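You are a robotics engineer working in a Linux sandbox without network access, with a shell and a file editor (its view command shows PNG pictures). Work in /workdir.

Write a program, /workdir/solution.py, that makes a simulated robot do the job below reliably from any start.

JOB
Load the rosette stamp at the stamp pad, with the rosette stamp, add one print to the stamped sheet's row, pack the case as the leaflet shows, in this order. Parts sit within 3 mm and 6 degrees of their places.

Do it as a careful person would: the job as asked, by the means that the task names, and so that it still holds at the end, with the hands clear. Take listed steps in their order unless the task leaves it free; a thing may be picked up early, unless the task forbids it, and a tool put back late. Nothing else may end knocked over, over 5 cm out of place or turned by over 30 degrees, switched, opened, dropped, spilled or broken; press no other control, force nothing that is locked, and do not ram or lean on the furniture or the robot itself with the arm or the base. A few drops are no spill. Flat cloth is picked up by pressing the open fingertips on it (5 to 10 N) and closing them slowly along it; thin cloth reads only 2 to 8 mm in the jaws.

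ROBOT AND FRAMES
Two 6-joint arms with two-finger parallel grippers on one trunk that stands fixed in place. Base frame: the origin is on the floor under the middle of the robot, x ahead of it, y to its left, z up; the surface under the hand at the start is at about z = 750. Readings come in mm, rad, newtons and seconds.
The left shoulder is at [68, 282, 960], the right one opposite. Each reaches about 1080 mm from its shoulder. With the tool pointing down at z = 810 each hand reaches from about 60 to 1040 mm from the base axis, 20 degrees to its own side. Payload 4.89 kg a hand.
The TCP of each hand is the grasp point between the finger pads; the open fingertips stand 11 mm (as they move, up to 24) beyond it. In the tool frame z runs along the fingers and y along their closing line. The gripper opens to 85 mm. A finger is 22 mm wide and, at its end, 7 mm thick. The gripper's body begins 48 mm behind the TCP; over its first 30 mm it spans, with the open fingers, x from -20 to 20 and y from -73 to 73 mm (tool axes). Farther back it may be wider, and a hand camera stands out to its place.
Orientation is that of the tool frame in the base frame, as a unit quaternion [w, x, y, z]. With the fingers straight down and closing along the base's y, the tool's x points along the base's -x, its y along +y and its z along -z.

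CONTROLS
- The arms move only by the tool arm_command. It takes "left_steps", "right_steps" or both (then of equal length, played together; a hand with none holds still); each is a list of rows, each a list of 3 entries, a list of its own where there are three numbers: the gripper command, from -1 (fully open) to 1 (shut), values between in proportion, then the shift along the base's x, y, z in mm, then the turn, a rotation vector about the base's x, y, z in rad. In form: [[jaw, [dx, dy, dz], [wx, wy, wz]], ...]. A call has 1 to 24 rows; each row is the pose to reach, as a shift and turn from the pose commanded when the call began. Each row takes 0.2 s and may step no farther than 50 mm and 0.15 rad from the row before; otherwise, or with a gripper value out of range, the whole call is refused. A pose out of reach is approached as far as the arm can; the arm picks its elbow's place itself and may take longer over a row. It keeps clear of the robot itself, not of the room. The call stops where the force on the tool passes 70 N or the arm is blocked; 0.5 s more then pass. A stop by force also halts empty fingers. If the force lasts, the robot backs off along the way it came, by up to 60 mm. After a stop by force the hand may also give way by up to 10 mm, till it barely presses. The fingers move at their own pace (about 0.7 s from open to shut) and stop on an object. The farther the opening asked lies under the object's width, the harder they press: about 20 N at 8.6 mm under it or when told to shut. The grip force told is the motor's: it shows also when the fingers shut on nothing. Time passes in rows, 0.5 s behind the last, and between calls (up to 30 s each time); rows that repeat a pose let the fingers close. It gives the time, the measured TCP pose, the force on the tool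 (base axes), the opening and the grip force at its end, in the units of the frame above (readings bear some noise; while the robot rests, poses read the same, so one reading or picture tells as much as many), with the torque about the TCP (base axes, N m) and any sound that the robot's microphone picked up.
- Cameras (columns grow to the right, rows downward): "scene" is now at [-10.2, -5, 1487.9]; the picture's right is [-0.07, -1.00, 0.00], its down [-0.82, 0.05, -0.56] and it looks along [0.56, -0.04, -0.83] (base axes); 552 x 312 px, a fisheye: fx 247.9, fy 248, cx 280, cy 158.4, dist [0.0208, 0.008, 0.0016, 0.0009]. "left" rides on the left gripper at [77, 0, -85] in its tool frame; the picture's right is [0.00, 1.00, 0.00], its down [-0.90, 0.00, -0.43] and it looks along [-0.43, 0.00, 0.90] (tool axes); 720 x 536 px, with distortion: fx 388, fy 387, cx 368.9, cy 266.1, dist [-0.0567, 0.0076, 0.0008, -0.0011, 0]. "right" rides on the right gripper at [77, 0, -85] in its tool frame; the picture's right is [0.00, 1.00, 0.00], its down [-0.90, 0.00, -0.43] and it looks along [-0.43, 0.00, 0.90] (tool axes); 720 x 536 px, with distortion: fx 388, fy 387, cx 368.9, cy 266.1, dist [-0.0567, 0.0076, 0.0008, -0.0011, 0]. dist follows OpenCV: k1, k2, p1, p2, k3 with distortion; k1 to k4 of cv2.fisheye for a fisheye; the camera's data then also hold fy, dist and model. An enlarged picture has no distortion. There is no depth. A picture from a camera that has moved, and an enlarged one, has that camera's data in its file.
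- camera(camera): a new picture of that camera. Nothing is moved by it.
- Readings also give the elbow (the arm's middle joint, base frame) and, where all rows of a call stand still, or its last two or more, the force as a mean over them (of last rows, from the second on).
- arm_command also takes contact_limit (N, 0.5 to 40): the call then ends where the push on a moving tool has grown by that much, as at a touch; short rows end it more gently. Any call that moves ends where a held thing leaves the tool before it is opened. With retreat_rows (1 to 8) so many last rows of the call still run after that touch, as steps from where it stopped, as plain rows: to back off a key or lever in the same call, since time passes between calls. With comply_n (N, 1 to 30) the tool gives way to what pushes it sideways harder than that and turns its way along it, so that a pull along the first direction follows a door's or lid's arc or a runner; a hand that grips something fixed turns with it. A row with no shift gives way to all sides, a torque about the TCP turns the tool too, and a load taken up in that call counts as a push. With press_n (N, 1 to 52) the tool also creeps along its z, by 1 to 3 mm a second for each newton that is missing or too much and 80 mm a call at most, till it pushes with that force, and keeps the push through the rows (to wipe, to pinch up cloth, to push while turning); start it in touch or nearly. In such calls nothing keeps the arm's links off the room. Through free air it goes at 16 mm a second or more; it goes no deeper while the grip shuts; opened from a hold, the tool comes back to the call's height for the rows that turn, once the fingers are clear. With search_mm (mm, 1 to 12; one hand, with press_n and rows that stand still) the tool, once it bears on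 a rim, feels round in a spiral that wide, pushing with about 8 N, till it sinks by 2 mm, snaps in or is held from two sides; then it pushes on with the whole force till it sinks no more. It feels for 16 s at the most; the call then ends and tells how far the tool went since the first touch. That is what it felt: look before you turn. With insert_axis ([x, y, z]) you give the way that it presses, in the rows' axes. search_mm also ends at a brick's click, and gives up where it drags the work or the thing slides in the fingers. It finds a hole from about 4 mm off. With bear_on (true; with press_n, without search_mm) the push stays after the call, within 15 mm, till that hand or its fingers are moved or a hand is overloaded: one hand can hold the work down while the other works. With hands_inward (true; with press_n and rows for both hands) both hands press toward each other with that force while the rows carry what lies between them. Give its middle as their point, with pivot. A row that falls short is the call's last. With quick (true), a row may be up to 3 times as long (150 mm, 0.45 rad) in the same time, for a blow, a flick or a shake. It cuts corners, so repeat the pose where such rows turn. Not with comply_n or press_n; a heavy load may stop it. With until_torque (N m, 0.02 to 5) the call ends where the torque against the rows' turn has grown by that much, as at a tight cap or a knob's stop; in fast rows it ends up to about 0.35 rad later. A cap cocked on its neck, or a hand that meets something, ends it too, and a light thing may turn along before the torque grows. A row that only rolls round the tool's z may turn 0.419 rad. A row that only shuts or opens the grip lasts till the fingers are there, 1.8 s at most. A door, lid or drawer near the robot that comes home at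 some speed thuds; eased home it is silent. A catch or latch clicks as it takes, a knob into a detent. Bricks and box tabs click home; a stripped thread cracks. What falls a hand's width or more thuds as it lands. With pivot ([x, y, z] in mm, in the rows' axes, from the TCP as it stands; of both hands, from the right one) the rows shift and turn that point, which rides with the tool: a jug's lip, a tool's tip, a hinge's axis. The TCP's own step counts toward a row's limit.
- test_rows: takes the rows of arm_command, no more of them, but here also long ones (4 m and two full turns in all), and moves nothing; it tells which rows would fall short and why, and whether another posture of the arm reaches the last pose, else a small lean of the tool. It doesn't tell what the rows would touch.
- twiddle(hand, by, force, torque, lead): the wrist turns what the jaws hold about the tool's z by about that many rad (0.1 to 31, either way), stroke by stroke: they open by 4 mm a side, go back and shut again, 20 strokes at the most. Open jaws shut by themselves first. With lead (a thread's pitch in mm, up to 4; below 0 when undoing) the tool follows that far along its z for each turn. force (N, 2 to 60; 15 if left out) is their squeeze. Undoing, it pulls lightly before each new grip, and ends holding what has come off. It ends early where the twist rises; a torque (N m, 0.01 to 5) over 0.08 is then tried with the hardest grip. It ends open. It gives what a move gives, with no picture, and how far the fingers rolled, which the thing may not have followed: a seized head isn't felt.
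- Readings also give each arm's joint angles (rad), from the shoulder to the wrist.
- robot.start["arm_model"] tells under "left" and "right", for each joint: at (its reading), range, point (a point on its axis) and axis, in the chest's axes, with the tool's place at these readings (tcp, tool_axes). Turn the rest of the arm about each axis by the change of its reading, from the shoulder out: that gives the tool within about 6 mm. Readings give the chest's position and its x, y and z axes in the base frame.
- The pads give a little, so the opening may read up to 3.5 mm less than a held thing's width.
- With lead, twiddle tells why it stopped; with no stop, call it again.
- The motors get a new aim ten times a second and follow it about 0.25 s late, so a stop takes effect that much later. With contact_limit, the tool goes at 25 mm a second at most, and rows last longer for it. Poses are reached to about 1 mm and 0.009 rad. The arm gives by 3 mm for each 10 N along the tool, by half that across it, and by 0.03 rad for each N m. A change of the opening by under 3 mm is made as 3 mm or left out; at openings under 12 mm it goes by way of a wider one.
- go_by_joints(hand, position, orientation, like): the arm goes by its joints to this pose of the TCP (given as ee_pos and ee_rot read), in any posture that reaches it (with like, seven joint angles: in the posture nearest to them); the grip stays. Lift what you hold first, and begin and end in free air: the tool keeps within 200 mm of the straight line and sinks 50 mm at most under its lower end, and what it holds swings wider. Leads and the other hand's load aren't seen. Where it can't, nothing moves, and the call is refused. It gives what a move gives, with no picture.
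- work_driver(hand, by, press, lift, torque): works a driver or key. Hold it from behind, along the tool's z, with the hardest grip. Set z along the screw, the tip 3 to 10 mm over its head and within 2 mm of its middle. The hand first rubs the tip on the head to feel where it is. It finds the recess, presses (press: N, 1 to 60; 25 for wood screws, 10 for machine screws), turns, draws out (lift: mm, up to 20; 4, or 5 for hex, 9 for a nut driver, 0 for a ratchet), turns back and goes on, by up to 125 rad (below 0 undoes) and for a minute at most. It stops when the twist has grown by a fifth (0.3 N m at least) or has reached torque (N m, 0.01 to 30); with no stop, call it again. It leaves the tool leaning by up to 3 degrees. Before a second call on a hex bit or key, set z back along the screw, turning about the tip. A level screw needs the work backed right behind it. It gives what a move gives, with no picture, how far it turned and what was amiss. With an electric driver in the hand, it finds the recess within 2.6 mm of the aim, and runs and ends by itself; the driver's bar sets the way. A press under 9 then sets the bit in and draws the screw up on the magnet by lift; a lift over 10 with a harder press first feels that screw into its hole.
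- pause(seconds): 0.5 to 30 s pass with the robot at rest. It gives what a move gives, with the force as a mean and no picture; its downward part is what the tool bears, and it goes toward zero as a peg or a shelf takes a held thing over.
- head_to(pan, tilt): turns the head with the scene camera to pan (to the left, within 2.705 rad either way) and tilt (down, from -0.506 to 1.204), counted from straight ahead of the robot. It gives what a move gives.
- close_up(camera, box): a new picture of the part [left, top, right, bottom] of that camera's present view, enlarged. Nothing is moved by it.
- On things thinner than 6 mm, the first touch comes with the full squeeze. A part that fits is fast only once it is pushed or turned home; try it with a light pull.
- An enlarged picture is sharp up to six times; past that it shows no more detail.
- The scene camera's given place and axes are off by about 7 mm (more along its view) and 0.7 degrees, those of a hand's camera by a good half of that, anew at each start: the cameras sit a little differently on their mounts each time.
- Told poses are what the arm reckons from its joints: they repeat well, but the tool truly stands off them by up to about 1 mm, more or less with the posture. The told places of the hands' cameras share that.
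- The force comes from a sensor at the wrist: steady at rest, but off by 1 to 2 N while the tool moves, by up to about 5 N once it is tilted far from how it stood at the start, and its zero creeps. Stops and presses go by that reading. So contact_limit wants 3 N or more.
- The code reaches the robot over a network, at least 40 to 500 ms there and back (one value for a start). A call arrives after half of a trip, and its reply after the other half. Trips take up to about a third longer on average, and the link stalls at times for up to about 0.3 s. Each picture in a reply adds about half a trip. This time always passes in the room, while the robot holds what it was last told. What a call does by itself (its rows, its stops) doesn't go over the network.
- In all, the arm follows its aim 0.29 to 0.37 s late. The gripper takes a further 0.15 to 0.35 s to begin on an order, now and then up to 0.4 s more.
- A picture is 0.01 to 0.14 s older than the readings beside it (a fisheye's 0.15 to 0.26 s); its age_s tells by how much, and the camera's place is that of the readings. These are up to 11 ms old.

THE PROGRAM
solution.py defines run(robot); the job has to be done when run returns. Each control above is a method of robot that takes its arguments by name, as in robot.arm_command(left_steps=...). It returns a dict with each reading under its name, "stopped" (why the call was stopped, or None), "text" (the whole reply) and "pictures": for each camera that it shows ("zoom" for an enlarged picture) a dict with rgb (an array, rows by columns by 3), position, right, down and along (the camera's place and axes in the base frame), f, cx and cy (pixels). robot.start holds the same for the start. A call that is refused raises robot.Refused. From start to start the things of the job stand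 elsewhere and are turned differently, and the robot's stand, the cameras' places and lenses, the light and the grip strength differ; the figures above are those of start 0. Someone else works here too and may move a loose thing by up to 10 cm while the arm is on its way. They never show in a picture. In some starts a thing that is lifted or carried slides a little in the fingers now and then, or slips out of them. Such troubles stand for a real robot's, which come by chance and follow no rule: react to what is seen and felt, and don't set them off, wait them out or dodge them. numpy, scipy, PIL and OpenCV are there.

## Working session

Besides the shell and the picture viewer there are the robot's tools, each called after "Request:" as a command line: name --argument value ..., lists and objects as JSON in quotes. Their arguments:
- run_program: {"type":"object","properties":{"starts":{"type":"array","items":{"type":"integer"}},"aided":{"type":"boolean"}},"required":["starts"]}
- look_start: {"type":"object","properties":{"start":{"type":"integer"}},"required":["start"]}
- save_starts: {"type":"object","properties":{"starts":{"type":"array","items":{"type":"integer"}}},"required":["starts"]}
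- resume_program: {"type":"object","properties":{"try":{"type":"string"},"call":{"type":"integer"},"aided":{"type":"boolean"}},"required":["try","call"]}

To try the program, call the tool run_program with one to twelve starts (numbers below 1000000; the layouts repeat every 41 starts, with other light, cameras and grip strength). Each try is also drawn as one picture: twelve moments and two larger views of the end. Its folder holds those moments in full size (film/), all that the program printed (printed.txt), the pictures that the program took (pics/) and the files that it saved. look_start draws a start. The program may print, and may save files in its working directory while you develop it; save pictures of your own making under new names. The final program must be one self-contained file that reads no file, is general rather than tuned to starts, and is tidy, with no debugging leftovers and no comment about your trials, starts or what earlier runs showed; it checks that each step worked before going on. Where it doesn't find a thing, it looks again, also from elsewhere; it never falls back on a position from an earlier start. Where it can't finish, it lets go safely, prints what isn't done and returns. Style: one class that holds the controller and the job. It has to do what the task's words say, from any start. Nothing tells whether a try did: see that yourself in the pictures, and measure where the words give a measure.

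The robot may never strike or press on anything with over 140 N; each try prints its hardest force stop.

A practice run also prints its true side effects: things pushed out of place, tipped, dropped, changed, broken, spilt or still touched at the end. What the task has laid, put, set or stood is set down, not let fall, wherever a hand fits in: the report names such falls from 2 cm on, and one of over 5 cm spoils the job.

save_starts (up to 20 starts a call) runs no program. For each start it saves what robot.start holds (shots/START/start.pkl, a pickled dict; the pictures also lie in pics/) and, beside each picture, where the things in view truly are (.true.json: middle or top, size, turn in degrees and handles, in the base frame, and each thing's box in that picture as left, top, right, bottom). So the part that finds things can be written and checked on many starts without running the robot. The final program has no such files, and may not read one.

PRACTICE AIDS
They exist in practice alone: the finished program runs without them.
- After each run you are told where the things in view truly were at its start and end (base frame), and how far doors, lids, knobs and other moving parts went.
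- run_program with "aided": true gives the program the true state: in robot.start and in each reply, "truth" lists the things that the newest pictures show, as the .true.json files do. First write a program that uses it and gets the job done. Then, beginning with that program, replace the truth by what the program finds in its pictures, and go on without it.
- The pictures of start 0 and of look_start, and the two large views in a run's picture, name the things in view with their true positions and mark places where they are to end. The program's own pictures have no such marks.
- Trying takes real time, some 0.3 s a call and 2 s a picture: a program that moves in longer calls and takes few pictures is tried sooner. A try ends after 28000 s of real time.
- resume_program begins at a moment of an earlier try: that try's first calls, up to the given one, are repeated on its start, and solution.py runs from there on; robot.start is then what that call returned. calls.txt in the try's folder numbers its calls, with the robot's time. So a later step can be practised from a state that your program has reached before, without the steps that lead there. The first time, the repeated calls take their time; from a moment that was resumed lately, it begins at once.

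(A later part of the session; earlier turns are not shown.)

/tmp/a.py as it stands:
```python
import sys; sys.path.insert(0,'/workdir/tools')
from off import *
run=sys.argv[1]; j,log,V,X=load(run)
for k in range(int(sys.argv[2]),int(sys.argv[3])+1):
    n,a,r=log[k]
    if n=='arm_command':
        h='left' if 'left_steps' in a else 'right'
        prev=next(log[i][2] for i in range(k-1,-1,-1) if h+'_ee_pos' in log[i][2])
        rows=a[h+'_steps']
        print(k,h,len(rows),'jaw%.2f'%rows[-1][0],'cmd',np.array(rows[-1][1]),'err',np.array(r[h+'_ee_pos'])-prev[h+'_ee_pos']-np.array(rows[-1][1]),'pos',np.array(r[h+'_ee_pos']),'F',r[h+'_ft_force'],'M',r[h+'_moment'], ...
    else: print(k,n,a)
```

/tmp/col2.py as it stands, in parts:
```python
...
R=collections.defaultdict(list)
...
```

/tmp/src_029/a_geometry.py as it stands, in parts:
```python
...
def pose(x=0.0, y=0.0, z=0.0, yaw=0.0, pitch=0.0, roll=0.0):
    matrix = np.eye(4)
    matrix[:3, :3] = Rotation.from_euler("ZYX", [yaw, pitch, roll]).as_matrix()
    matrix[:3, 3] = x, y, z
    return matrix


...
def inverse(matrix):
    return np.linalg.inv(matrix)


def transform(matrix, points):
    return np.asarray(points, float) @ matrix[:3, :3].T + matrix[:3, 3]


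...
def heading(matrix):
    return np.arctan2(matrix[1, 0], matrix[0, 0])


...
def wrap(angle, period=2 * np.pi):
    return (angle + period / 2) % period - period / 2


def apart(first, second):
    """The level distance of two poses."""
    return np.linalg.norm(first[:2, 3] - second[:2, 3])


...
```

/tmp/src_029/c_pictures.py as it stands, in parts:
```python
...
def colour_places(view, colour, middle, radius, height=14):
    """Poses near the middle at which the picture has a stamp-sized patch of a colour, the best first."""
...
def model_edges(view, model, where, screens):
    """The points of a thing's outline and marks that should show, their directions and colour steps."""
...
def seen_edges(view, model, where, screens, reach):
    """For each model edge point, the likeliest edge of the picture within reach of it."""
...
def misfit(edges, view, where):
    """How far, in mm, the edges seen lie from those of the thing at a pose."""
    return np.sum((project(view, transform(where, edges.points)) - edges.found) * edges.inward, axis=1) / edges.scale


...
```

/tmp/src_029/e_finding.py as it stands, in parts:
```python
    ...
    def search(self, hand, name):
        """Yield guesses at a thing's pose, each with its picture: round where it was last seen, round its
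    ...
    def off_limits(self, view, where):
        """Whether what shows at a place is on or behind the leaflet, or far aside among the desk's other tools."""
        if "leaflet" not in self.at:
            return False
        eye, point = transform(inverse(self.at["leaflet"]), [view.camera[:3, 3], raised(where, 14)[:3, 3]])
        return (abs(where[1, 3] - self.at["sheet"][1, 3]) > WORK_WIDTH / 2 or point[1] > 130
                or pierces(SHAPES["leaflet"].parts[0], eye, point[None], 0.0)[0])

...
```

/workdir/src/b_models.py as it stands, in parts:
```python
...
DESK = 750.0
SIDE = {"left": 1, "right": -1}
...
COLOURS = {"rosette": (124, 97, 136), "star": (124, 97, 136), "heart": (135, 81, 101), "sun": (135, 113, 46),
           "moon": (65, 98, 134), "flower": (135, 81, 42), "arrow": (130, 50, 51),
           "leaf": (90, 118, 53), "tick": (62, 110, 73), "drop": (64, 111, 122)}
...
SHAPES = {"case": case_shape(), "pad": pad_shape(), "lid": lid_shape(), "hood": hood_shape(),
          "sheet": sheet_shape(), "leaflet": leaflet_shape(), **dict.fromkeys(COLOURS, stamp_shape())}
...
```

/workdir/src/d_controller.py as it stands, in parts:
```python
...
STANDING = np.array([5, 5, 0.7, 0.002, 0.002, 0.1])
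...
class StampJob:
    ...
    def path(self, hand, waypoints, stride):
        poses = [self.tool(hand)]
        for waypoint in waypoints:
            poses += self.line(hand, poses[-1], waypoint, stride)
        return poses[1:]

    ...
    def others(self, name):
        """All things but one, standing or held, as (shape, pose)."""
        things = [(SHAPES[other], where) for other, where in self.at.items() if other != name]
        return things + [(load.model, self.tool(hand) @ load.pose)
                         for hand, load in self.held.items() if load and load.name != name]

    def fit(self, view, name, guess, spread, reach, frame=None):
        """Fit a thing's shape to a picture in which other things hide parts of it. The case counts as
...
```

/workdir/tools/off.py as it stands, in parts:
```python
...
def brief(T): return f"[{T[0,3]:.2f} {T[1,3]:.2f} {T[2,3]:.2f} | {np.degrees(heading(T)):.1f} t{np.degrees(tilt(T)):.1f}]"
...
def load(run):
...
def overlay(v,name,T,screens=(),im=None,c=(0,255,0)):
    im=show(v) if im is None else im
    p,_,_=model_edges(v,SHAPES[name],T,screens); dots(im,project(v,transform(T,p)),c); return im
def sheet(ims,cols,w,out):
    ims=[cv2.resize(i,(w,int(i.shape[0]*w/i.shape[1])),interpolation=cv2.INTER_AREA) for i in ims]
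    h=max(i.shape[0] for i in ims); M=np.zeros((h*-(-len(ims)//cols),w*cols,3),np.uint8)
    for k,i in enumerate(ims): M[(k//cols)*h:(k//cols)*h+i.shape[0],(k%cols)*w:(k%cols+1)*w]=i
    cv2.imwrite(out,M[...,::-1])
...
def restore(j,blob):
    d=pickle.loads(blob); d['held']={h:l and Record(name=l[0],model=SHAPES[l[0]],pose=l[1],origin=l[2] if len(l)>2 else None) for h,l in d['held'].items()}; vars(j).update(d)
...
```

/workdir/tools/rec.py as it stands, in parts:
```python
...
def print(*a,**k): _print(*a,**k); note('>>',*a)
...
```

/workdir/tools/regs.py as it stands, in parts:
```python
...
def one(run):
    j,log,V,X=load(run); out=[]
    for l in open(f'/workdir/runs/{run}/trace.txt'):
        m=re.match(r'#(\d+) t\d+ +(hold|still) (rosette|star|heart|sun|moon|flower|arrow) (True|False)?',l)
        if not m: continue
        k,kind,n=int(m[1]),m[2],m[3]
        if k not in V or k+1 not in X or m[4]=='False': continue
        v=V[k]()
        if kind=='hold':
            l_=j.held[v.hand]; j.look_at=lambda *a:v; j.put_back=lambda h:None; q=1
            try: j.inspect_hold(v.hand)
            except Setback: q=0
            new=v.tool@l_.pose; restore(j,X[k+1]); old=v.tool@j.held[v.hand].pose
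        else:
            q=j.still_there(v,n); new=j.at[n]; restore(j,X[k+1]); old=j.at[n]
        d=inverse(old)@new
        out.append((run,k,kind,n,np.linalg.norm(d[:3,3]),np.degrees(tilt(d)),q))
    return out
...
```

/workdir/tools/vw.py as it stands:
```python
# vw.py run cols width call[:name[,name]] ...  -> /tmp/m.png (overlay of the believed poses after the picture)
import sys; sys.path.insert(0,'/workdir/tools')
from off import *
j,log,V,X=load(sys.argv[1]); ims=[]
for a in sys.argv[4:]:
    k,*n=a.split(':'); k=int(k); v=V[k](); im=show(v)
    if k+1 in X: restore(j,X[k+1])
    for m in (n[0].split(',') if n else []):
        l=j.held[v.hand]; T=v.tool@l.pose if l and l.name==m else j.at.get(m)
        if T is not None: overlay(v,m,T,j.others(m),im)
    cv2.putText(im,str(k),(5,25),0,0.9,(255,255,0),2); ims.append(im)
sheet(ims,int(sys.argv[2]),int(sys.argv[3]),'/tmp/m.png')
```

View /tmp/m.png

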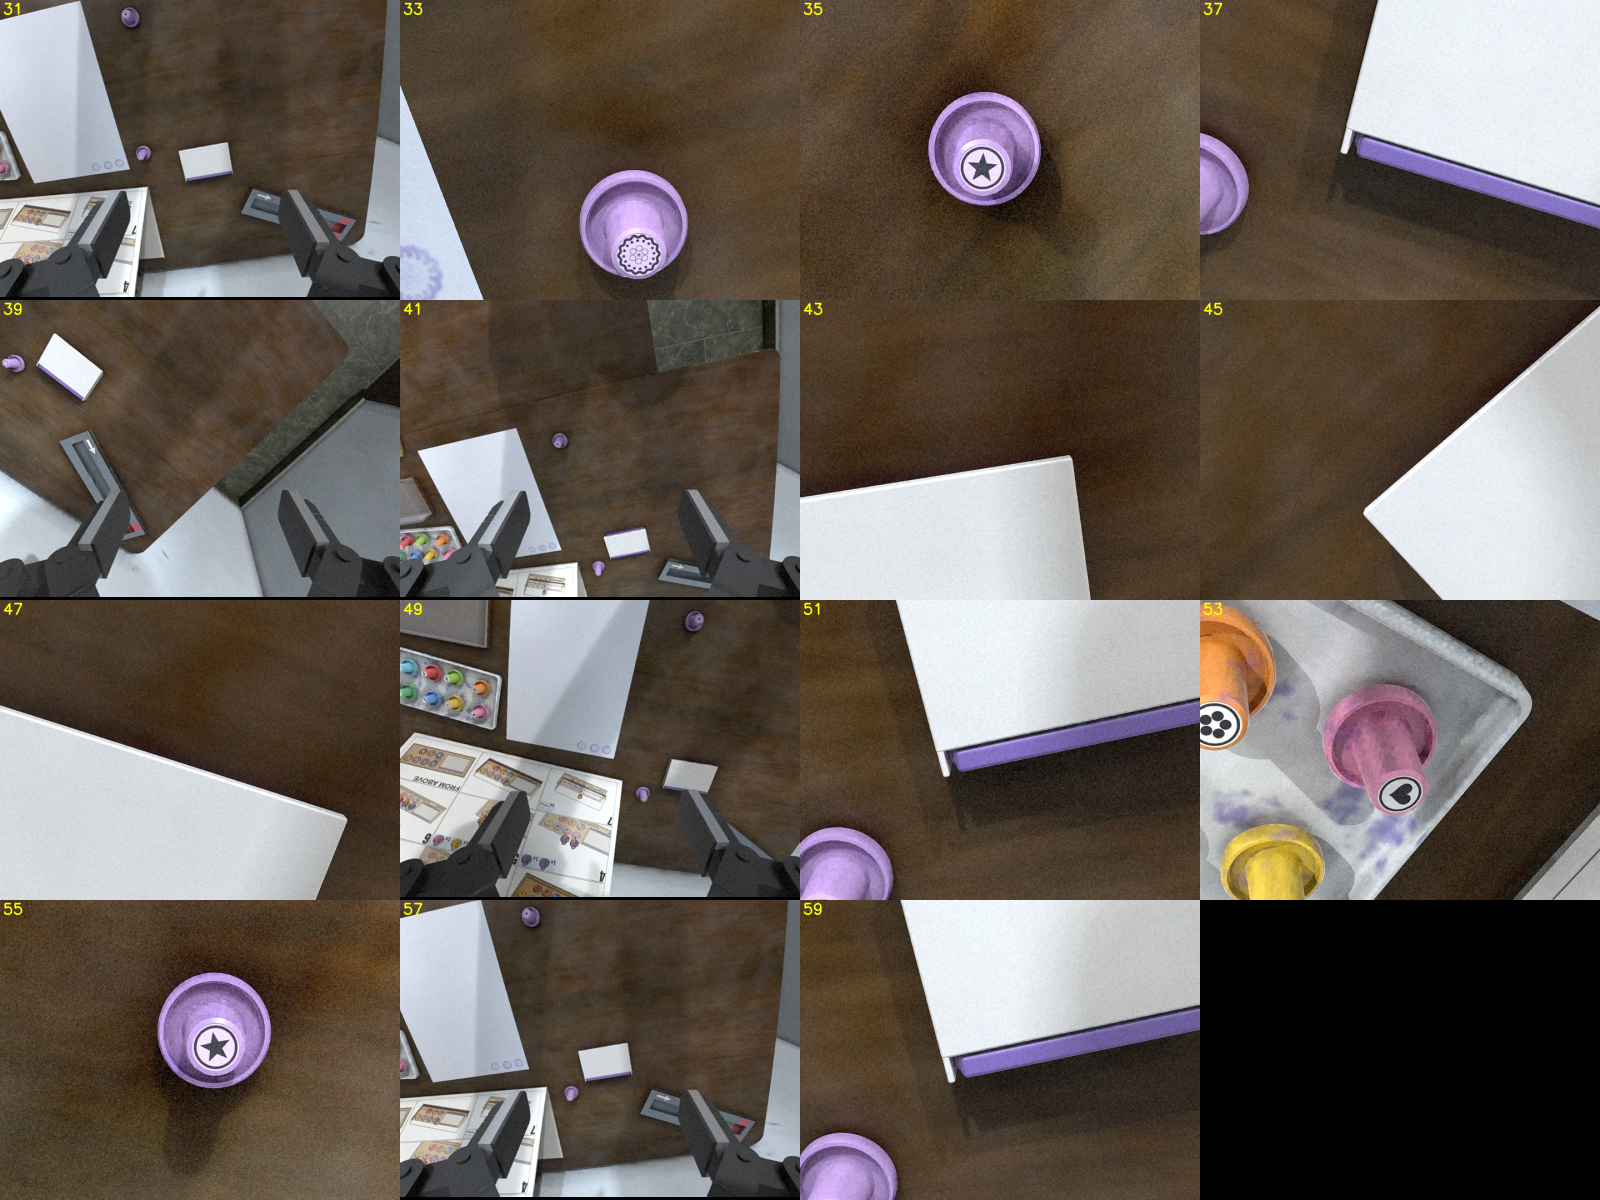

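```bash
cd /workdir && cat > /tmp/p2.py <<'E'
import sys; sys.path.insert(0,'/workdir/tools')
from off import *
j,log,V,X=load('029_start142'); ims=[]
for k,pt in ((57,(730,180)),(49,(730,-20))):
    v=V[k](); print(brief(j.at['leaflet']),brief(j.at['sheet']))
    for w in colour_places(v,COLOURS['rosette'],np.r_[pt,DESK],260): print(brief(w),j.off_limits(v,w),transform(inverse(j.at['leaflet']),w[:3,3]))
    ims.append(overlay(v,'leaflet',j.at['leaflet']))
v=V[26](); restore(j,X[28]); ims.append(overlay(v,'leaflet',j.at['leaflet']))
sheet(ims,3,520,'/tmp/m.png')
import re
for p in sorted(glob.glob('/workdir/runs/02[3-9]_*/log.pkl')):
    log,X=pickle.load(open(p,'rb')); d=pickle.loads(X[max(X)])
    if 'leaflet' in d['at']: print(p.split('/')[-2][-3:],brief(inverse(d['first_at']['sheet']@pose(yaw=np.pi*(abs(wrap(heading(d['first_at']['sheet'])+np.pi/2))>1.5)))@d['at']['leaflet']),end='; ')
E
python3 /tmp/p2.py
```

```text
[859.06 -62.29 750.58 | -93.4 t0.0] [672.12 -90.40 750.28 | -90.3 t0.0]
[880.00 90.00 750.00 | 0.0 t0.0] True [-153.27   11.83   -0.59]
[566.50 93.00 750.00 | 0.0 t0.0] False [-137.58 -301.29   -0.6 ]
[853.00 135.00 750.00 | 0.0 t0.0] False [-196.58  -17.8    -0.59]
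[853.00 196.50 750.00 | 0.0 t0.0] False [-257.97  -21.47   -0.59]
[859.06 -62.29 750.58 | -93.4 t0.0] [672.12 -90.40 750.28 | -90.3 t0.0]
[880.00 83.50 750.00 | 0.0 t0.0] True [-146.78   12.22   -0.59]
[568.00 86.50 750.00 | 0.0 t0.0] False [-131.18 -299.41   -0.6 ]
[854.50 136.00 750.00 | 0.0 t0.0] False [-197.67  -16.37   -0.59]
[773.50 -237.50 750.00 | 0.0 t0.0] False [179.99 -74.97  -0.57]Traceback (most recent call last):
  File "/tmp/p2.py", line 13, in <module>
    if 'leaflet' in d['at']: print(p.split('/')[-2][-3:],brief(inverse(d['first_at']['sheet']@pose(yaw=np.pi*(abs(wrap(heading(d['first_at']['sheet'])+np.pi/2))>1.5)))@d['at']['leaflet']),end='; ')
                                                                       ~^^^^^^^^^^^^
KeyError: 'first_at'
```

View /tmp/m.png

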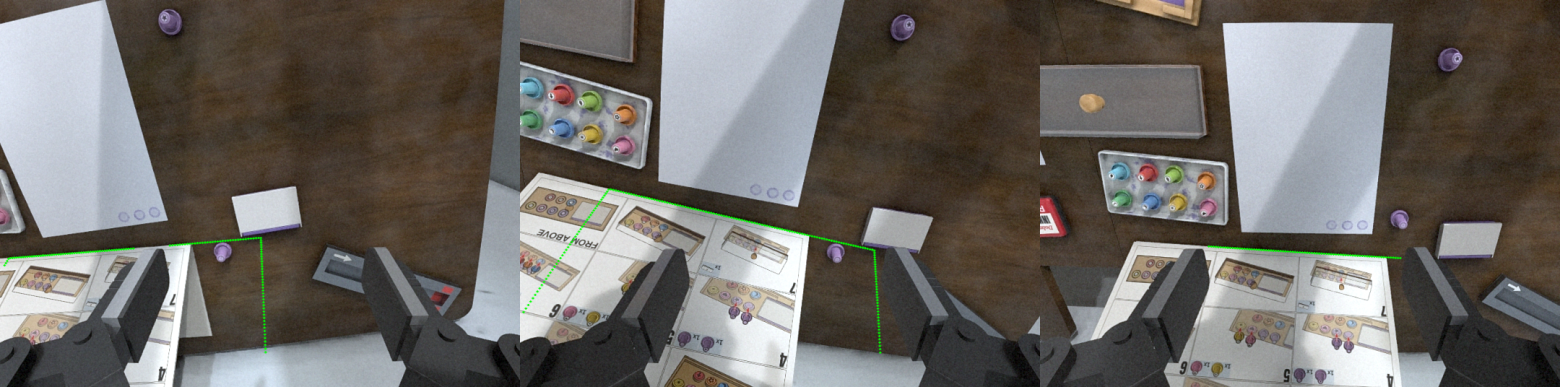

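```bash
cd /workdir && cat > /tmp/p3.py <<'E'
import sys; sys.path.insert(0,'/workdir/tools')
from off import *
import re
D=[]
for p in sorted(glob.glob('/workdir/runs/02[3-9]_*/log.pkl')):
    run=p.split('/')[-2]; m=re.search(r'#(\d+) t\d+ exam sheet True',open(p.replace('log.pkl','trace.txt')).read())
    if not m or run[:3] in('025','027'): continue
    k=int(m.group(1)); j,log,V,X=load(run); v=V[k](); restore(j,X[k+1])
    v.reply=None; D.append((run,v,j.at['sheet'],j.at.get('leaflet'),{n:j.at[n] for n in('case','hood')}))
pickle.dump(D,open('/tmp/leaf.pkl','wb'))
j.held=dict.fromkeys(SIDE)
for run,v,S,L,at in D:
    j.at={**at,'sheet':S}
    e=seen_edges(v,SHAPES['leaflet'],L,j.others('leaflet'),1.5)
    print(run[-3:],brief(inverse(S)@L),'%.2f'%np.mean(e.weight*(np.abs(misfit(e,v,L))<1.2)),len(e.weight),end=' ; ' if D.index((run,v,S,L,at))%2==0 else '\n') if False else print(run[-3:],brief(inverse(S)@L),'%.2f'%np.mean(e.weight*(np.abs(misfit(e,v,L))<1.2)),len(e.weight))
E
python3 /tmp/p3.py
```

```text
t17 [60.84 179.70 1.33 | -4.2 t0.1] 1.00 160
t18 [98.87 180.61 1.19 | 5.2 t0.1] 1.00 153
t26 [88.30 211.97 1.99 | 0.1 t0.0] 1.00 139
t27 [-29.19 205.07 0.46 | -1.5 t0.0] 1.00 85
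t28 [-29.55 209.50 0.20 | -1.8 t0.0] 1.00 82
t30 [69.60 184.99 1.18 | 2.8 t0.1] 1.00 146
t32 [73.24 169.06 0.99 | 3.1 t0.0] 1.00 122
t33 [99.34 191.28 0.95 | 7.0 t0.0] 1.00 123
t34 [88.72 174.25 1.56 | 4.8 t0.1] 1.00 129
t35 [94.74 183.88 1.40 | 6.1 t0.0] 1.00 130
t36 [57.53 168.99 0.61 | -3.6 t0.1] 1.00 131
t38 [84.30 197.62 1.00 | 5.8 t0.1] 0.98 130
100 [98.85 180.56 0.90 | 5.2 t0.0] 1.00 141
101 [78.20 181.09 1.19 | -3.1 t0.1] 1.00 139
102 [69.07 167.63 0.94 | -2.0 t0.1] 1.00 160
103 [45.96 197.12 -0.10 | 4.8 t0.1] 1.00 109
104 [-28.40 203.42 0.43 | -3.2 t0.0] 1.00 82
105 [-30.63 196.71 0.32 | 1.7 t0.0] 1.00 78
106 [32.55 180.90 0.49 | 0.7 t0.0] 1.00 117
107 [-1.58 194.24 0.29 | 4.7 t0.0] 1.00 83
108 [88.04 211.80 0.77 | 0.0 t0.0] 1.00 117
109 [-29.20 205.22 0.46 | -1.5 t0.0] 1.00 82
110 [-29.53 210.16 0.20 | -1.8 t0.0] 1.00 74
111 [77.02 173.49 0.84 | 4.2 t0.1] 1.00 173
112 [-0.32 181.72 0.10 | 2.8 t0.0] 1.00 81
113 [83.94 200.83 1.25 | 1.5 t0.0] 1.00 125
114 [73.09 168.90 1.07 | 3.1 t0.1] 1.00 136
115 [99.53 191.41 0.93 | 6.9 t0.0] 1.00 119
116 [88.68 174.80 1.14 | 4.8 t0.1] 1.00 143
117 [94.85 184.03 1.44 | 6.1 t0.1] 1.00 138
118 [-29.94 175.97 0.01 | -3.7 t0.0] 1.00 77
119 [-29.50 211.76 0.23 | -1.7 t0.0] 1.00 74
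120 [28.12 193.42 0.23 | 5.8 t0.0] 0.96 78
121 [91.09 189.40 0.50 | -0.5 t0.1] 1.00 141
122 [-32.03 191.04 0.21 | 5.5 t0.0] 0.92 88
123 [-30.16 216.36 0.34 | 0.4 t0.0] 0.95 81
124 [0.01 173.54 -0.02 | 0.5 t0.0] 0.96 81
125 [-28.98 210.61 0.21 | -3.8 t0.0] 1.00 74
126 [-1.85 205.82 0.54 | 3.4 t0.0] 1.00 86
127 [-29.30 185.33 0.12 | -3.9 t0.0] 0.98 76
128 [-31.15 196.35 0.27 | 3.1 t0.0] 0.94 81
129 [-31.42 203.59 0.37 | 2.8 t0.0] 1.00 76
130 [-34.58 193.95 0.24 | 0.0 t0.0] 0.97 90
131 [29.65 179.56 0.07 | 4.4 t0.0] 0.92 90
132 [-0.31 184.46 0.15 | 1.9 t0.0] 0.92 85
133 [-31.81 199.83 0.35 | 4.2 t0.0] 1.00 83
134 [87.71 176.20 0.58 | 2.5 t0.1] 0.99 181
135 [-28.90 195.95 0.27 | -3.0 t0.0] 0.95 79
136 [-28.64 212.62 0.24 | -4.4 t0.0] 0.98 77
137 [-29.12 206.91 0.42 | -1.6 t0.0] 1.00 78
138 [29.67 177.40 0.03 | 7.8 t0.0] 0.93 81
139 [-30.03 185.08 0.14 | 0.2 t0.0] 1.00 81
140 [-29.19 186.07 0.16 | -4.2 t0.0] 0.94 78
141 [98.94 180.29 0.96 | 5.2 t0.1] 1.00 145
142 [-29.33 187.45 0.17 | -3.1 t0.0] 0.94 81
143 [-30.10 172.14 -0.04 | -2.0 t0.0] 0.95 86
144 [-1.48 192.39 0.25 | 4.9 t0.0] 1.00 77
145 [-28.38 203.74 0.44 | -3.2 t0.0] 1.00 81
146 [-30.59 197.10 0.33 | 1.5 t0.0] 1.00 81
147 [-30.06 180.17 0.08 | 0.6 t0.0] 0.98 87
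```

```bash
cd /workdir && cat > /tmp/p4.py <<'E'
import sys; sys.path.insert(0,'/workdir/tools')
from off import *
import time
D=pickle.load(open('/tmp/leaf.pkl','rb')); j,*_=load('029_start142'); j.held=dict.fromkeys(SIDE); ims=[]
for n,(run,v,S,L,at) in enumerate(D):
    j.at={**at,'sheet':S}; t=time.time()
    fits=[j.fit(v,'leaflet',S@pose(x,y),4*STANDING,20) for x,y in product(range(0,130,30),(175,195,215))]
    sc=[q*len(model_edges(v,SHAPES['leaflet'],w,j.others('leaflet'))[0]) for w,q in fits]
    w,q=fits[int(np.argmax(sc))]; R=inverse(S)@w
    other=max([s for s,(u,_) in zip(sc,fits) if apart(u,w)>10],default=0)
    print(run[-3:],'%.0f %.0f %.0f'%(*R[:2,3],np.degrees(heading(R))),'q%.2f n%.0f/%.0f'%(q,max(sc),other),end=' ;  ' if n%3<2 else '\n')
    if R[0,3]<55 or n>54: im=overlay(v,'leaflet',w); cv2.putText(im,run[-3:],(5,25),0,0.9,(255,255,0),2); ims.append(im)
print(time.time()-t); sheet(ims[:12],4,380,'/tmp/m.png')
E
python3 /tmp/p4.py
```

```text
t17 61 180 -4 q1.00 n160/99 ;  t18 99 181 5 q0.99 n153/96 ;  t26 88 212 0 q1.00 n139/96
t27 50 203 -2 q0.71 n88/86 ;  t28 52 207 -2 q0.80 n86/82 ;  t30 70 185 3 q1.00 n146/121
t32 73 169 3 q1.00 n122/91 ;  t33 99 191 7 q1.00 n123/76 ;  t34 89 174 5 q1.00 n128/80
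t35 95 184 6 q1.00 n130/81 ;  t36 58 169 -4 q1.00 n131/91 ;  t38 84 198 6 q0.98 n128/77
100 99 181 5 q1.00 n141/92 ;  101 78 181 -3 q1.00 n139/91 ;  102 69 168 -2 q1.00 n160/97
103 46 197 5 q1.00 n109/82 ;  104 37 200 -3 q1.00 n91/84 ;  105 43 198 2 q1.00 n84/78
106 33 181 1 q1.00 n117/112 ;  107 56 199 5 q0.93 n86/83 ;  108 88 212 0 q1.00 n117/79
109 49 203 -2 q0.83 n89/86 ;  110 113 206 -2 q0.72 n76/75 ;  111 77 173 4 q1.00 n173/108
112 70 185 3 q1.00 n99/99 ;  113 84 201 2 q1.00 n125/78 ;  114 73 169 3 q1.00 n136/92
115 100 191 7 q1.00 n119/77 ;  116 89 175 5 q1.00 n143/94 ;  117 95 184 6 q1.00 n138/89
118 58 170 -4 q1.00 n112/92 ;  119 93 208 -2 q0.62 n76/75 ;  120 84 198 6 q1.00 n120/76
121 91 189 -0 q1.00 n141/99 ;  122 64 200 6 q1.00 n90/77 ;  123 71 217 0 q1.00 n105/78
124 72 173 1 q1.00 n140/92 ;  125 85 203 -4 q0.70 n85/84 ;  126 58 209 3 q1.00 n102/91
127 68 178 -4 q1.00 n140/89 ;  128 75 202 3 q1.00 n109/76 ;  129 52 208 3 q1.00 n85/77
130 114 196 0 q0.57 n87/86 ;  131 84 182 4 q1.00 n145/92 ;  132 85 186 2 q1.00 n143/105
133 64 207 4 q0.72 n84/83 ;  134 88 176 3 q0.99 n179/110 ;  135 70 190 -3 q1.00 n141/88
136 76 204 -4 q1.00 n132/88 ;  137 62 204 -2 q0.97 n107/85 ;  138 92 185 8 q1.00 n121/85
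139 125 185 0 q0.65 n88/84 ;  140 61 179 -4 q1.00 n134/91 ;  141 99 180 5 q1.00 n145/86
142 78 181 -3 q1.00 n158/124 ;  143 69 167 -2 q1.00 n159/98 ;  144 0 193 5 q1.00 n78/78
145 89 198 -3 q0.74 n87/82 ;  146 60 200 2 q0.93 n85/85 ;  147 32 180 1 q0.98 n114/89
0.7584061622619629
```

View /tmp/m.png

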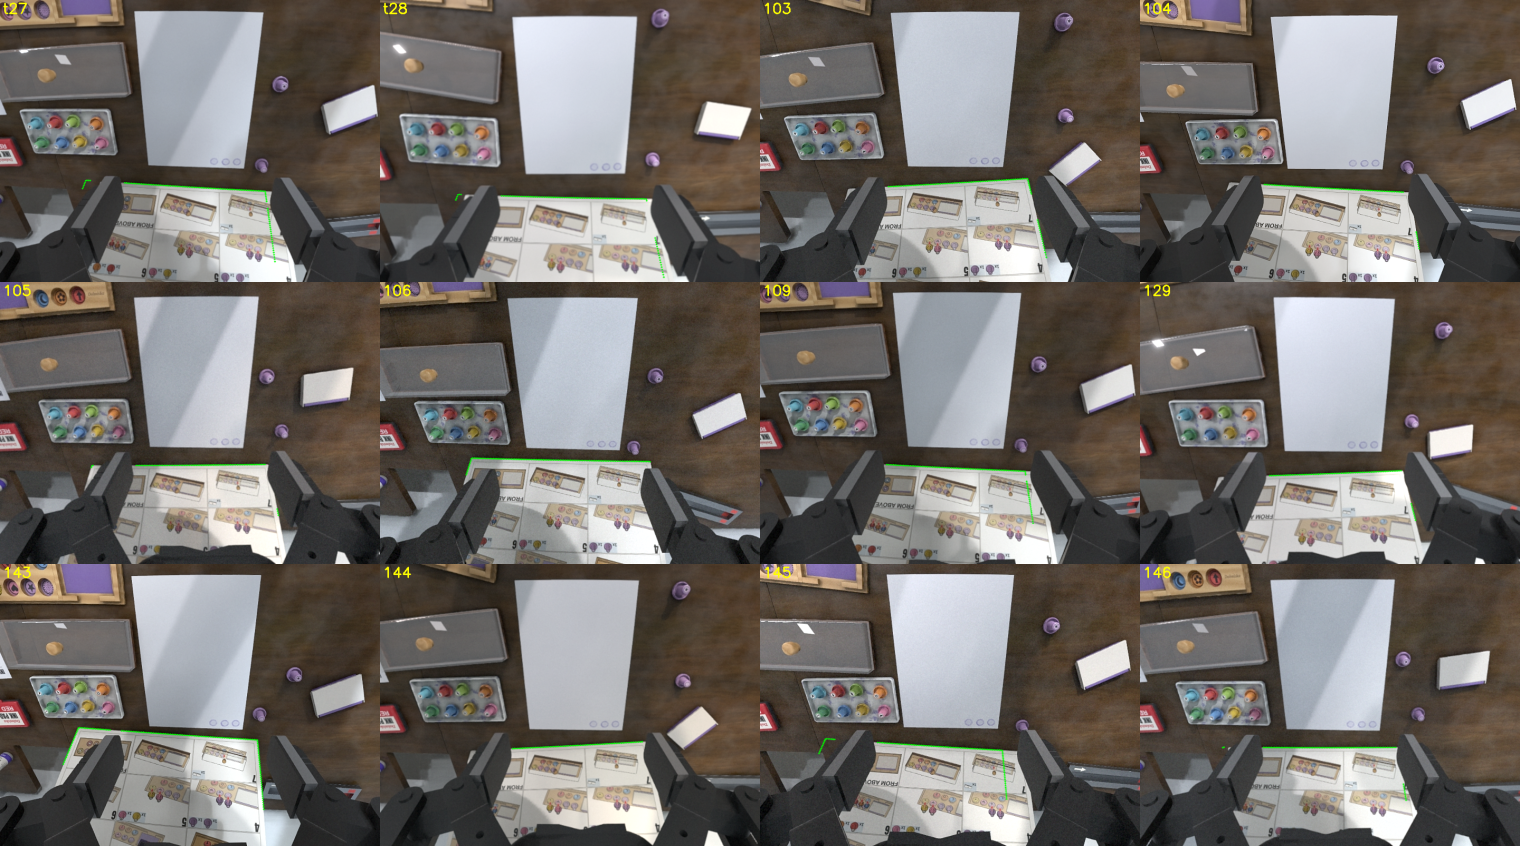

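```bash
cd /workdir && for s in 140 144 146 147 137; do echo == $s; awk '/DROP.*laid/{f=1} f' runs/029_start$s/trace.txt | grep -v ">>" | head -16 | cut -c1-165; done
```

```text
== 140
#102 DROP rosette laid [953.4 124.5 828.8 | 59.1 t8.6]
#105 SETBACK the rosette slipped out of the fingers
#107 t260 exam rosette True [952.9 125.1 751.2 | 62.1 t0.0] 0.98 true [953.0, 126.0] 750.0 -118.0 t0
#107 t260 grip rosette ('left', [-75.0, -14.0, 0.0], [-2.0, 6.0, 37.0])
#109 t263  still rosette True [952.5 124.6 751.6 | 62.1 t0.0] 0.98 true [953.0, 126.0] 750.0 -118.0 t0
#114 t277  still pad True [585.9 143.3 751.4 | -10.8 t0.0] 0.98 true [587.0, 144.0] 750.0 -10.0 t0
#115 t277  hold rosette [0.63 0.17 0.67] [-0.79  0.71  0.19] 1.00 12.9 true [587.0, 143.0] 790.0 -131.0 t1
#117 t283  feel False [ 0.14  0.27 -0.54] [-0.9  0.9  3.2]
#121 t291 pressed [0.7, 3.2, 8.6, 11.5, 10.8, 0.0]
#123 t295  still sheet True [822.0 109.9 750.5 | -90.7 t0.0] 1.00 
#124 t295  hold rosette [ 0.18 -0.04 -0.06] [ 0.28  0.49 -0.08] 0.86 12.9 true [956.0, 124.0] 792.0 -120.0 t0
#126 t303  feel False [-0.07 -0.48  0.74] [-0.5  0.9  0.7]
#129 t306  still sheet True [822.1 109.9 750.9 | -90.7 t0.0] 1.00 
#130 t306  still rosette True [955.3 123.2 751.4 | 58.8 t0.0] 0.99 true [955.0, 124.0] 750.0 -121.0 t0
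#138 t324 pressed [0.3, 3.0, 7.4, 8.9, 10.3, 10.1, -0.1]
#140 t326 exam rosette True [955.8 123.2 751.1 | 58.8 t0.0] 0.99 true [955.0, 124.0] 750.0 -121.0 t0
== 144
== 146
== 147
== 137
#112 DROP rosette laid [486.8 89.5 832.8 | 52.9 t65.8]
#115 SETBACK the rosette slipped out of the fingers
#117 t246 exam rosette True [502.1 81.3 762.0 | 44.0 t0.0] 1.00 true [502.0, 81.0] 762.0 -136.0 t0
#117 t246 grip rosette ('left', [-75.0, -0.0, -0.0], [-0.0, 0.0, 35.0])
#119 t249  still rosette True [502.1 81.4 762.1 | 44.0 t0.0] 1.00 true [502.0, 81.0] 762.0 -136.0 t0
#124 t259  still pad True [487.8 90.5 750.5 | -15.4 t0.0] 1.00 true [487.0, 90.0] 750.0 -15.0 t0
#125 t259  hold rosette [-0.23  0.09  0.46] [-0.27  0.15 -0.  ] 1.00 13.2 true [486.0, 89.0] 792.0 -136.0 t0
#127 t264  feel False [ 0.73 -0.53 -0.41] [ 0.  -0.7  3.6]
#130 t269 pressed [-0.5, 3.6, 10.7, 9.0, -0.7]
#132 t274  still sheet True [722.5 59.7 749.4 | -90.3 t0.0] 1.00 
#133 t274  hold rosette [0.25 0.07 0.05] [-0.08 -0.07  0.  ] 0.97 13.2 true [856.0, 75.0] 793.0 -120.0 t0
#135 t279  feel False [ 0.1  -0.45  0.63] [ 0.3 -0.2  0.4]
#138 t282  still sheet True [722.6 59.8 749.7 | -90.3 t0.0] 1.00 
#139 t282  still rosette True [855.8 74.0 750.3 | 59.8 t0.0] 1.00 true [855.0, 74.0] 750.0 -120.0 t0
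#146 t297 pressed [-0.6, 1.0, 2.4, 5.7, 10.8, 10.7, -0.4]
#148 t299 exam rosette True [856.0 73.6 750.6 | 59.8 t0.0] 1.00 true [855.0, 74.0] 750.0 -120.0 t0
```

```bash
cd /workdir && for s in 140 144 146 147 137 143; do echo == $s; grep -v ">>" runs/029_start$s/trace.txt | awk '{L[NR]=$0} /t(10[0-9]|11[0-9])\.[0-9]\]/ && !f {f=NR} END{for(i=f-3;i<f+11;i++) print L[i]}' | cut -c1-150; done
```

```text
== 140
#259 t611  still sun True [921.9 -118.6 754.9 | -5.0 t0.0] 1.00 true [922.0, -119.0] 754.0 -95.0 t0
#264 DROP sun laid [810.1 -171.8 826.1 | -5.5 t38.2]
#267 SETBACK the sun slipped out of the fingers
#269 t634 exam sun True [800.9 -181.6 801.3 | 40.3 t111.8] 1.00 true [791.0, -189.0] 773.0 -33.0 t111
#271 t642 spot [587.5 142.8 750.0 | 0.0 t0.0]
#271 t642 grip sun ('right', [180.0, 83.0, -0.0], [-26.0, -0.0, 27.0])
#273 t647  still sun True [802.1 -181.3 800.0 | 40.2 t109.8] 0.95 true [791.0, -189.0] 773.0 -33.0 t111
   #275 STOP stopped in row 1 (right hand): the held thing left the tool; the commanded pose is now the measured one
#277 SETBACK the fingers did not close on the sun
#279 t660 exam sun True [803.7 -176.0 800.9 | 41.7 t112.1] 0.99 true [794.0, -184.0] 775.0 -41.0 t111
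#281 t669 spot [587.5 142.8 750.0 | 0.0 t0.0]
#281 t669 grip sun ('right', [0.0, -83.0, 0.0], [-26.0, 0.0, 27.0])
#284 t678  still sun True [804.1 -176.1 801.0 | 41.7 t111.6] 1.00 true [794.0, -184.0] 775.0 -41.0 t111
   #288 STOP stopped in row 5 (right hand): the held thing left the tool; the commanded pose is now the measured one
== 144
   #275 STOP stopped in row 7 (left hand): the held thing left the tool; the commanded pose is now the measured one
#275 SETBACK the rosette slipped out of the fingers
#277 t547 exam rosette False guess [643.2 269.9 750.0 | -49.6 t0.0] 0.79 true [644.0, 382.0] 738.0 -153.0 t111
#281 t557 exam rosette True [645.2 370.0 765.6 | -84.5 t111.9] 0.99 true [644.0, 382.0] 738.0 -153.0 t111
#283 t567 spot [595.3 125.2 750.0 | 0.0 t0.0]
#283 t567 grip rosette ('left', [0.0, -83.0, 0.0], [-26.0, 0.0, 27.0])
#285 t574  still rosette True [645.0 369.4 765.9 | -84.1 t111.5] 0.99 true [644.0, 382.0] 738.0 -153.0 t111
#289 SETBACK the fingers did not close on the rosette
#291 t586 exam rosette True [630.1 361.7 765.5 | -106.2 t111.2] 1.00 true [634.0, 373.0] 741.0 -76.0 t110
#293 t595 spot [595.3 125.2 750.0 | 0.0 t0.0]
#293 t595 grip rosette ('left', [180.0, 83.0, -0.0], [-26.0, -0.0, 27.0])
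#295 t600  still rosette True [630.9 361.1 765.1 | -106.0 t110.0] 0.98 true [634.0, 373.0] 741.0 -76.0 t110
#299 SETBACK the fingers did not close on the rosette
#301 t613 exam rosette True [631.2 357.5 765.6 | -106.3 t111.5] 1.00 true [635.0, 369.0] 743.0 -111.0 t111
== 146
   #164 STOP stopped in row 20 (left hand): the held thing left the tool; the commanded pose is now the measured one
#164 SETBACK the rosette slipped out of the fingers
#167 t369 exam rosette False guess [568.3 -154.3 750.0 | -49.4 t0.0] 1.00 true [594.0, -76.0] 740.0 118.0 t111
#171 t375 exam rosette True [583.8 -83.1 766.4 | -145.6 t111.5] 1.00 true [594.0, -76.0] 740.0 118.0 t111
#173 t383 spot [539.4 -9.9 750.0 | 0.0 t0.0]
#173 t383 grip rosette ('right', [0.0, -83.0, 0.0], [-26.0, 0.0, 27.0])
#175 t387  still rosette True [584.2 -83.2 766.9 | -145.2 t111.6] 1.00 true [594.0, -76.0] 740.0 118.0 t111
   #177 STOP stopped in row 1 (right hand): the held thing left the tool; the commanded pose is now the measured one
#179 SETBACK the fingers did not close on the rosette
#181 t397 exam rosette True [569.6 -82.2 766.4 | -167.3 t111.3] 1.00 true [582.0, -79.0] 742.0 105.0 t111
#183 t405 spot [539.4 -9.9 750.0 | 0.0 t0.0]
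#183 t405 grip rosette ('right', [0.0, -83.0, 0.0], [-26.0, 0.0, 27.0])
#185 t408  still rosette True [570.0 -82.1 766.8 | -167.0 t111.6] 1.00 true [582.0, -79.0] 742.0 105.0 t111
#189 SETBACK the fingers did not close on the rosette
== 147
#96 DROP rosette  [657.4 38.4 792.3 | 13.5 t0.3]
#98 SETBACK the rosette slipped out of the fingers
#100 t222 exam rosette False guess [657.6 38.4 750.0 | 13.5 t0.0] 1.00 true [644.0, -21.0] 742.0 161.0 t111
#104 t229 exam rosette True [633.9 -13.9 766.6 | 142.8 t111.4] 1.00 true [644.0, -21.0] 742.0 161.0 t111
#106 t237 spot [560.3 -46.9 750.0 | 0.0 t0.0]
#106 t237 grip rosette ('left', [0.0, -83.0, 0.0], [-26.0, 0.0, 27.0])
#108 t241  still rosette True [634.2 -14.4 766.5 | 143.0 t111.5] 0.99 true [644.0, -21.0] 742.0 161.0 t111
#112 SETBACK the fingers did not close on the rosette
#114 t252 exam rosette True [627.7 -2.9 766.7 | 137.5 t111.4] 1.00 true [636.0, -11.0] 738.0 -156.0 t111
#116 t260 spot [560.3 -46.9 750.0 | 0.0 t0.0]
#116 t260 grip rosette ('left', [0.0, -83.0, 0.0], [-26.0, 0.0, 27.0])
#118 t264  still rosette True [627.3 -3.2 766.8 | 137.3 t111.6] 1.00 true [636.0, -11.0] 738.0 -156.0 t111
#122 SETBACK the fingers did not close on the rosette
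#124 t274 exam rosette True [626.0 3.7 768.2 | 134.2 t111.0] 0.99 true [634.0, -5.0] 740.0 -144.0 t111
== 137




#9 t18 calib right [ 2.43 -2.96 -1.7 ] [ 1.9   3.83 -3.44  1.74] [500.0 -209.8 750.0 | -84.6 t0.0]
#13 t27 exam hood True [660.0 -187.0 750.4 | 73.4 t0.0] 0.91 true [660.0, -187.0] 750.0 -107.0 t0
#22 t51 calib left [0.34 1.62 1.56] [ 5.37 -4.36 -0.12 -6.73] [500.4 -209.8 749.9 | -84.9 t0.0]
#26 t60 exam sheet True [722.0 59.9 751.2 | -90.2 t0.0] 1.00 
#28 t62  still sheet True [722.7 59.6 750.0 | -90.3 t0.0] 1.00 
#29 t62 prints ([-88.5 132.5] [-39.5 133.5] [-64.5 133.5])
#33 t69 exam rosette True [861.0 200.4 750.3 | 68.0 t0.0] 1.00 true [861.0, 200.0] 750.0 -113.0 t0
#37 t76 exam star True [798.6 235.3 749.5 | 3.0 t0.0] 1.00 true [798.0, 235.0] 750.0 3.0 t0
#39 t79 spot [488.5 240.7 750.0 | 0.0 t0.0]
#43 t87 exam lid True [807.3 351.9 752.2 | -52.1 t0.0] 0.97 true [807.0, 351.0] 752.0 -52.0 t0
== 143
#306 DROP heart laid [699.9 -371.2 858.4 | -108.1 t65.7]
#309 SETBACK the heart slipped out of the fingers
#311 t655 exam heart False guess [699.9 -371.2 750.0 | -108.6 t0.0] 0.74 true [672.0, -368.0] 739.0 171.0 t111
#315 t667 exam heart True [673.4 -380.2 766.4 | -86.0 t111.9] 1.00 true [672.0, -368.0] 739.0 171.0 t111
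#317 t678 spot [549.6 -28.7 750.0 | 0.0 t0.0]
#317 t678 grip heart None
#317 t678 grip heart None
#317 t678 grip heart None
#317 SETBACK the heart lies on its side
#319 t682 exam heart True [673.3 -380.3 766.1 | -86.1 t111.7] 1.00 true [672.0, -368.0] 739.0 171.0 t111
#321 t692 spot [545.6 -28.7 750.0 | 0.0 t0.0]
#321 t692 grip heart None
#321 t692 grip heart None
#321 t692 grip heart None
```

```bash
cd /workdir && grep -n "DROP\|left the tool\|slipped" runs/029_start14[46]/trace.txt | grep -v ">>" | cut -c1-130 | head -14; python3 /tmp/a.py 029_start147 107 124 | cut -c1-220;  python3 /tmp/a.py 029_start146 174 190 | cut -c1-220; python3 tools/vw.py 029_start147 3 520 104:rosette 108:rosette 118:rosette; python3 - <<'E'
import pickle
log,X=pickle.load(open('/workdir/runs/029_start147/log.pkl','rb'))
for k in range(107,125):
    for t in log[k][2].get('truth') or []:
        if t['name']=='rosette stamp': print(k,t['centre'],t['yaw'],t['tilt'],end='; ')
E
```

```text
runs/029_start144/trace.txt:19:   #64 STOP stopped in row 19 (left hand): the held thing left the tool; the commanded pose is now 
runs/029_start144/trace.txt:20:#64 SETBACK the pad slipped out of the fingers
runs/029_start144/trace.txt:32:#91 DROP rosette  [542.5 16.0 792.1 | 24.8 t0.6]
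runs/029_start144/trace.txt:33:#93 SETBACK the rosette slipped out of the fingers
runs/029_start144/trace.txt:44:#116 DROP rosette  [557.1 8.5 793.1 | 24.0 t0.1]
runs/029_start144/trace.txt:45:#118 SETBACK the rosette slipped out of the fingers
runs/029_start144/trace.txt:106:#245 DROP lid  [589.3 242.9 791.7 | -37.0 t0.0]
runs/029_start144/trace.txt:107:#247 SETBACK the lid slipped out of the fingers
runs/029_start144/trace.txt:122:   #275 STOP stopped in row 7 (left hand): the held thing left the tool; the commanded pose is now
runs/029_start144/trace.txt:123:#275 SETBACK the rosette slipped out of the fingers
runs/029_start144/trace.txt:142:   #309 STOP stopped in row 5 (left hand): the held thing left the tool; the commanded pose is now
runs/029_start144/trace.txt:143:#309 SETBACK the rosette slipped out of the fingers
runs/029_start146/trace.txt:63:   #164 STOP stopped in row 20 (left hand): the held thing left the tool; the commanded pose is now
runs/029_start146/trace.txt:64:#164 SETBACK the rosette slipped out of the fingers
107 left 9 jaw0.48 cmd [  61.53  -70.61 -162.85] err [0.27 0.11 0.15] pos [661.9 -34.8 830.9] F [-0.2, 1.4, 2.2] M [-0.28, -0.19, 0.17] op 21.8 
108 close_up {'camera': 'left', 'box': [279, 218, 483, 369]}
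109 left 12 jaw0.48 cmd [  0.12  -0.62 -50.36] err [-0.22  0.22 -0.04] pos [661.8 -35.2 780.5] F [0.3, 1.2, 2.6] M [-0.27, -0.15, 0.17] op 21.8 
110 left 1 jaw1.00 cmd [0. 0. 0.] err [0. 0. 0.] pos [661.8 -35.2 780.5] F [-0.1, 1.5, 2.5] M [-0.3, -0.19, 0.17] op 0.0 
111 left 1 jaw0.48 cmd [0. 0. 0.] err [ 0.  -0.1  0. ] pos [661.8 -35.3 780.5] F [-0.1, 1.5, 2.4] M [-0.3, -0.19, 0.17] op 21.8 
112 left 2 jaw0.48 cmd [ 0.  0. 50.] err [0.1 0.  0.1] pos [661.9 -35.3 830.6] F [0.0, 1.4, 1.7] M [-0.25, -0.13, 0.13] op 21.8 
113 left 9 jaw0.48 cmd [ 6.43  3.87 13.76] err [ 0.27 -0.07 -0.06] pos [668.6 -31.5 844.3] F [-0.2, 0.7, 0.6] M [-0.1, -0.05, 0.03] op 21.8 
114 close_up {'camera': 'left', 'box': [275, 111, 489, 271]}
115 left 8 jaw0.48 cmd [-68.44  67.35 149.63] err [-0.16 -0.05 -0.03] pos [600.   35.8 993.9] F [0.1, 0.5, -0.1] M [-0.08, 0.01, 0.02] op 21.8 
116 camera {'camera': 'left'}
117 left 9 jaw0.48 cmd [  53.29  -62.25 -163.05] err [-0.29 -0.45  0.45] pos [653.  -26.9 831.3] F [0.3, 0.9, 2.4] M [-0.27, -0.13, 0.15] op 21.8 
118 close_up {'camera': 'left', 'box': [282, 218, 485, 370]}
119 left 12 jaw0.48 cmd [ -0.04   0.09 -50.51] err [-0.06  0.31 -0.99] pos [652.9 -26.5 779.8] F [0.5, 1.4, 2.6] M [-0.32, -0.09, 0.18] op 21.8 
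120 left 1 jaw1.00 cmd [0. 0. 0.] err [ 0.7 -0.4  2. ] pos [653.6 -26.9 781.8] F [0.9, 0.2, 5.6] M [-0.29, -0.11, 0.13] op 0.0 
121 left 1 jaw0.48 cmd [0. 0. 0.] err [ 0.   0.8 -1. ] pos [653.6 -26.1 780.8] F [-0.3, 1.0, 2.0] M [-0.26, -0.18, 0.12] op 21.8 
122 left 2 jaw0.48 cmd [ 0.  0. 50.] err [ 0.2 -0.1 -0.1] pos [653.8 -26.2 830.7] F [-0.2, 1.1, 2.2] M [-0.29, -0.15, 0.11] op 21.8 
123 left 9 jaw0.48 cmd [ 7.82  6.37 13.66] err [-0.52 -0.37 -0.46] pos [661.1 -20.2 843.9] F [-0.6, 0.2, 1.2] M [-0.05, -0.12, 0.04] op 21.8 
124 close_up {'camera': 'left', 'box': [275, 112, 489, 272]}
174 right 8 jaw0.48 cmd [  61.87  -60.4  -162.78] err [ 0.23 -0.4   0.08] pos [612.8 -63.8 830.5] F [0.1, 0.0, -1.1] M [-0.05, 0.04, 0.01] op 22.1 
175 close_up {'camera': 'right', 'box': [267, 217, 470, 368]}
176 right 11 jaw0.48 cmd [  0.     0.53 -49.66] err [-0.   -0.23 -0.94] pos [612.8 -63.5 779.9] F [0.2, -0.2, -1.1] M [-0.03, 0.08, -0.02] op 22.1 
177 right 1 jaw1.00 cmd [0. 0. 0.] err [-0.2 -0.3  0.8] pos [612.6 -63.8 780.7] F [0.1, -0.3, -1.4] M [-0.02, 0.07, -0.02] op 0.0 stopped in row 1 (right hand): the held thing left the tool;
178 right 1 jaw0.48 cmd [0. 0. 0.] err [ 0.  -0.1 -0.1] pos [612.6 -63.9 780.6] F [0.1, -0.2, -1.4] M [-0.04, 0.06, -0.02] op 22.1 
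179 right 2 jaw0.48 cmd [ 0.  0. 50.] err [-0.1  0.4 -0.3] pos [612.5 -63.5 830.3] F [-0.7, 0.1, -2.6] M [-0.13, 0.04, 0.02] op 22.1 
180 right 9 jaw0.48 cmd [ 7.41 -6.4  14.06] err [-0.31 -0.2   0.24] pos [619.6 -70.1 844.6] F [-0.1, -0.7, 0.0] M [0.1, -0.02, -0.01] op 22.1 
181 close_up {'camera': 'right', 'box': [262, 112, 475, 270]}
182 right 8 jaw0.48 cmd [-68.76  66.4  148.32] err [0.06 0.4  0.38] pos [550.9  -3.3 993.3] F [1.4, -0.5, -1.0] M [0.08, 0.21, -0.02] op 22.1 
183 camera {'camera': 'right'}
184 right 9 jaw0.48 cmd [  52.65  -71.28 -162.77] err [ 0.45 -0.12 -0.33] pos [604.  -74.7 830.2] F [-0.7, 0.7, -1.0] M [-0.12, -0.01, 0.05] op 22.1 
185 close_up {'camera': 'right', 'box': [265, 215, 469, 367]}
186 right 11 jaw0.48 cmd [  0.01   0.49 -49.41] err [-0.41 -0.49  0.11] pos [603.6 -74.7 780.9] F [-1.2, -0.5, -0.4] M [0.04, -0.14, 0.0] op 22.1 
187 right 1 jaw1.00 cmd [0. 0. 0.] err [0.7 0.  1.5] pos [604.3 -74.7 782.4] F [0.9, 0.3, 1.9] M [0.02, 0.06, -0.04] op 0.0 
188 right 1 jaw0.48 cmd [0. 0. 0.] err [ 0.   0.2 -1.2] pos [604.3 -74.5 781.2] F [-0.3, -0.5, -0.8] M [0.01, 0.04, -0.02] op 22.1 
189 right 2 jaw0.48 cmd [ 0.  0. 50.] err [-0.3 -0.1 -0.3] pos [604.  -74.6 830.9] F [0.4, -0.2, -2.0] M [-0.01, 0.18, -0.02] op 22.1 
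190 right 8 jaw0.48 cmd [ 1.63  6.19 13.46] err [-0.03 -0.39 -0.06] pos [605.6 -68.8 844.3] F [1.0, 0.0, -1.7] M [0.01, 0.16, 0.02] op 22.1 
107 [644.0, -21.0, 761.0] 161.0 111; 108 [644.0, -21.0, 761.0] 161.0 111; 109 [644.0, -21.0, 761.0] 161.0 111; 110 [636.0, -11.0, 761.0] -156.0 111; 111 [636.0, -11.0, 761.0] -156.0 111; 112 [636.0, -11.0, 761.0] -156.0 111; 113 [636.0, -11.0, 761.0] -156.0 111; 114 [636.0, -11.0, 761.0] -156.0 111; 115 [636.0, -11.0, 761.0] -156.0 111; 116 [636.0, -11.0, 761.0] -156.0 111; 117 [636.0, -11.0, 761.0] -156.0 111; 118 [636.0, -11.0, 761.0] -156.0 111; 119 [636.0, -11.0, 761.0] -156.0 111; 120 [633.0, -7.0, 761.0] -148.0 111; 121 [634.0, -5.0, 761.0] -144.0 111; 122 [634.0, -5.0, 761.0] -144.0 111; 123 [634.0, -5.0, 761.0] -144.0 111; 124 [634.0, -5.0, 761.0] -144.0 111; 
```

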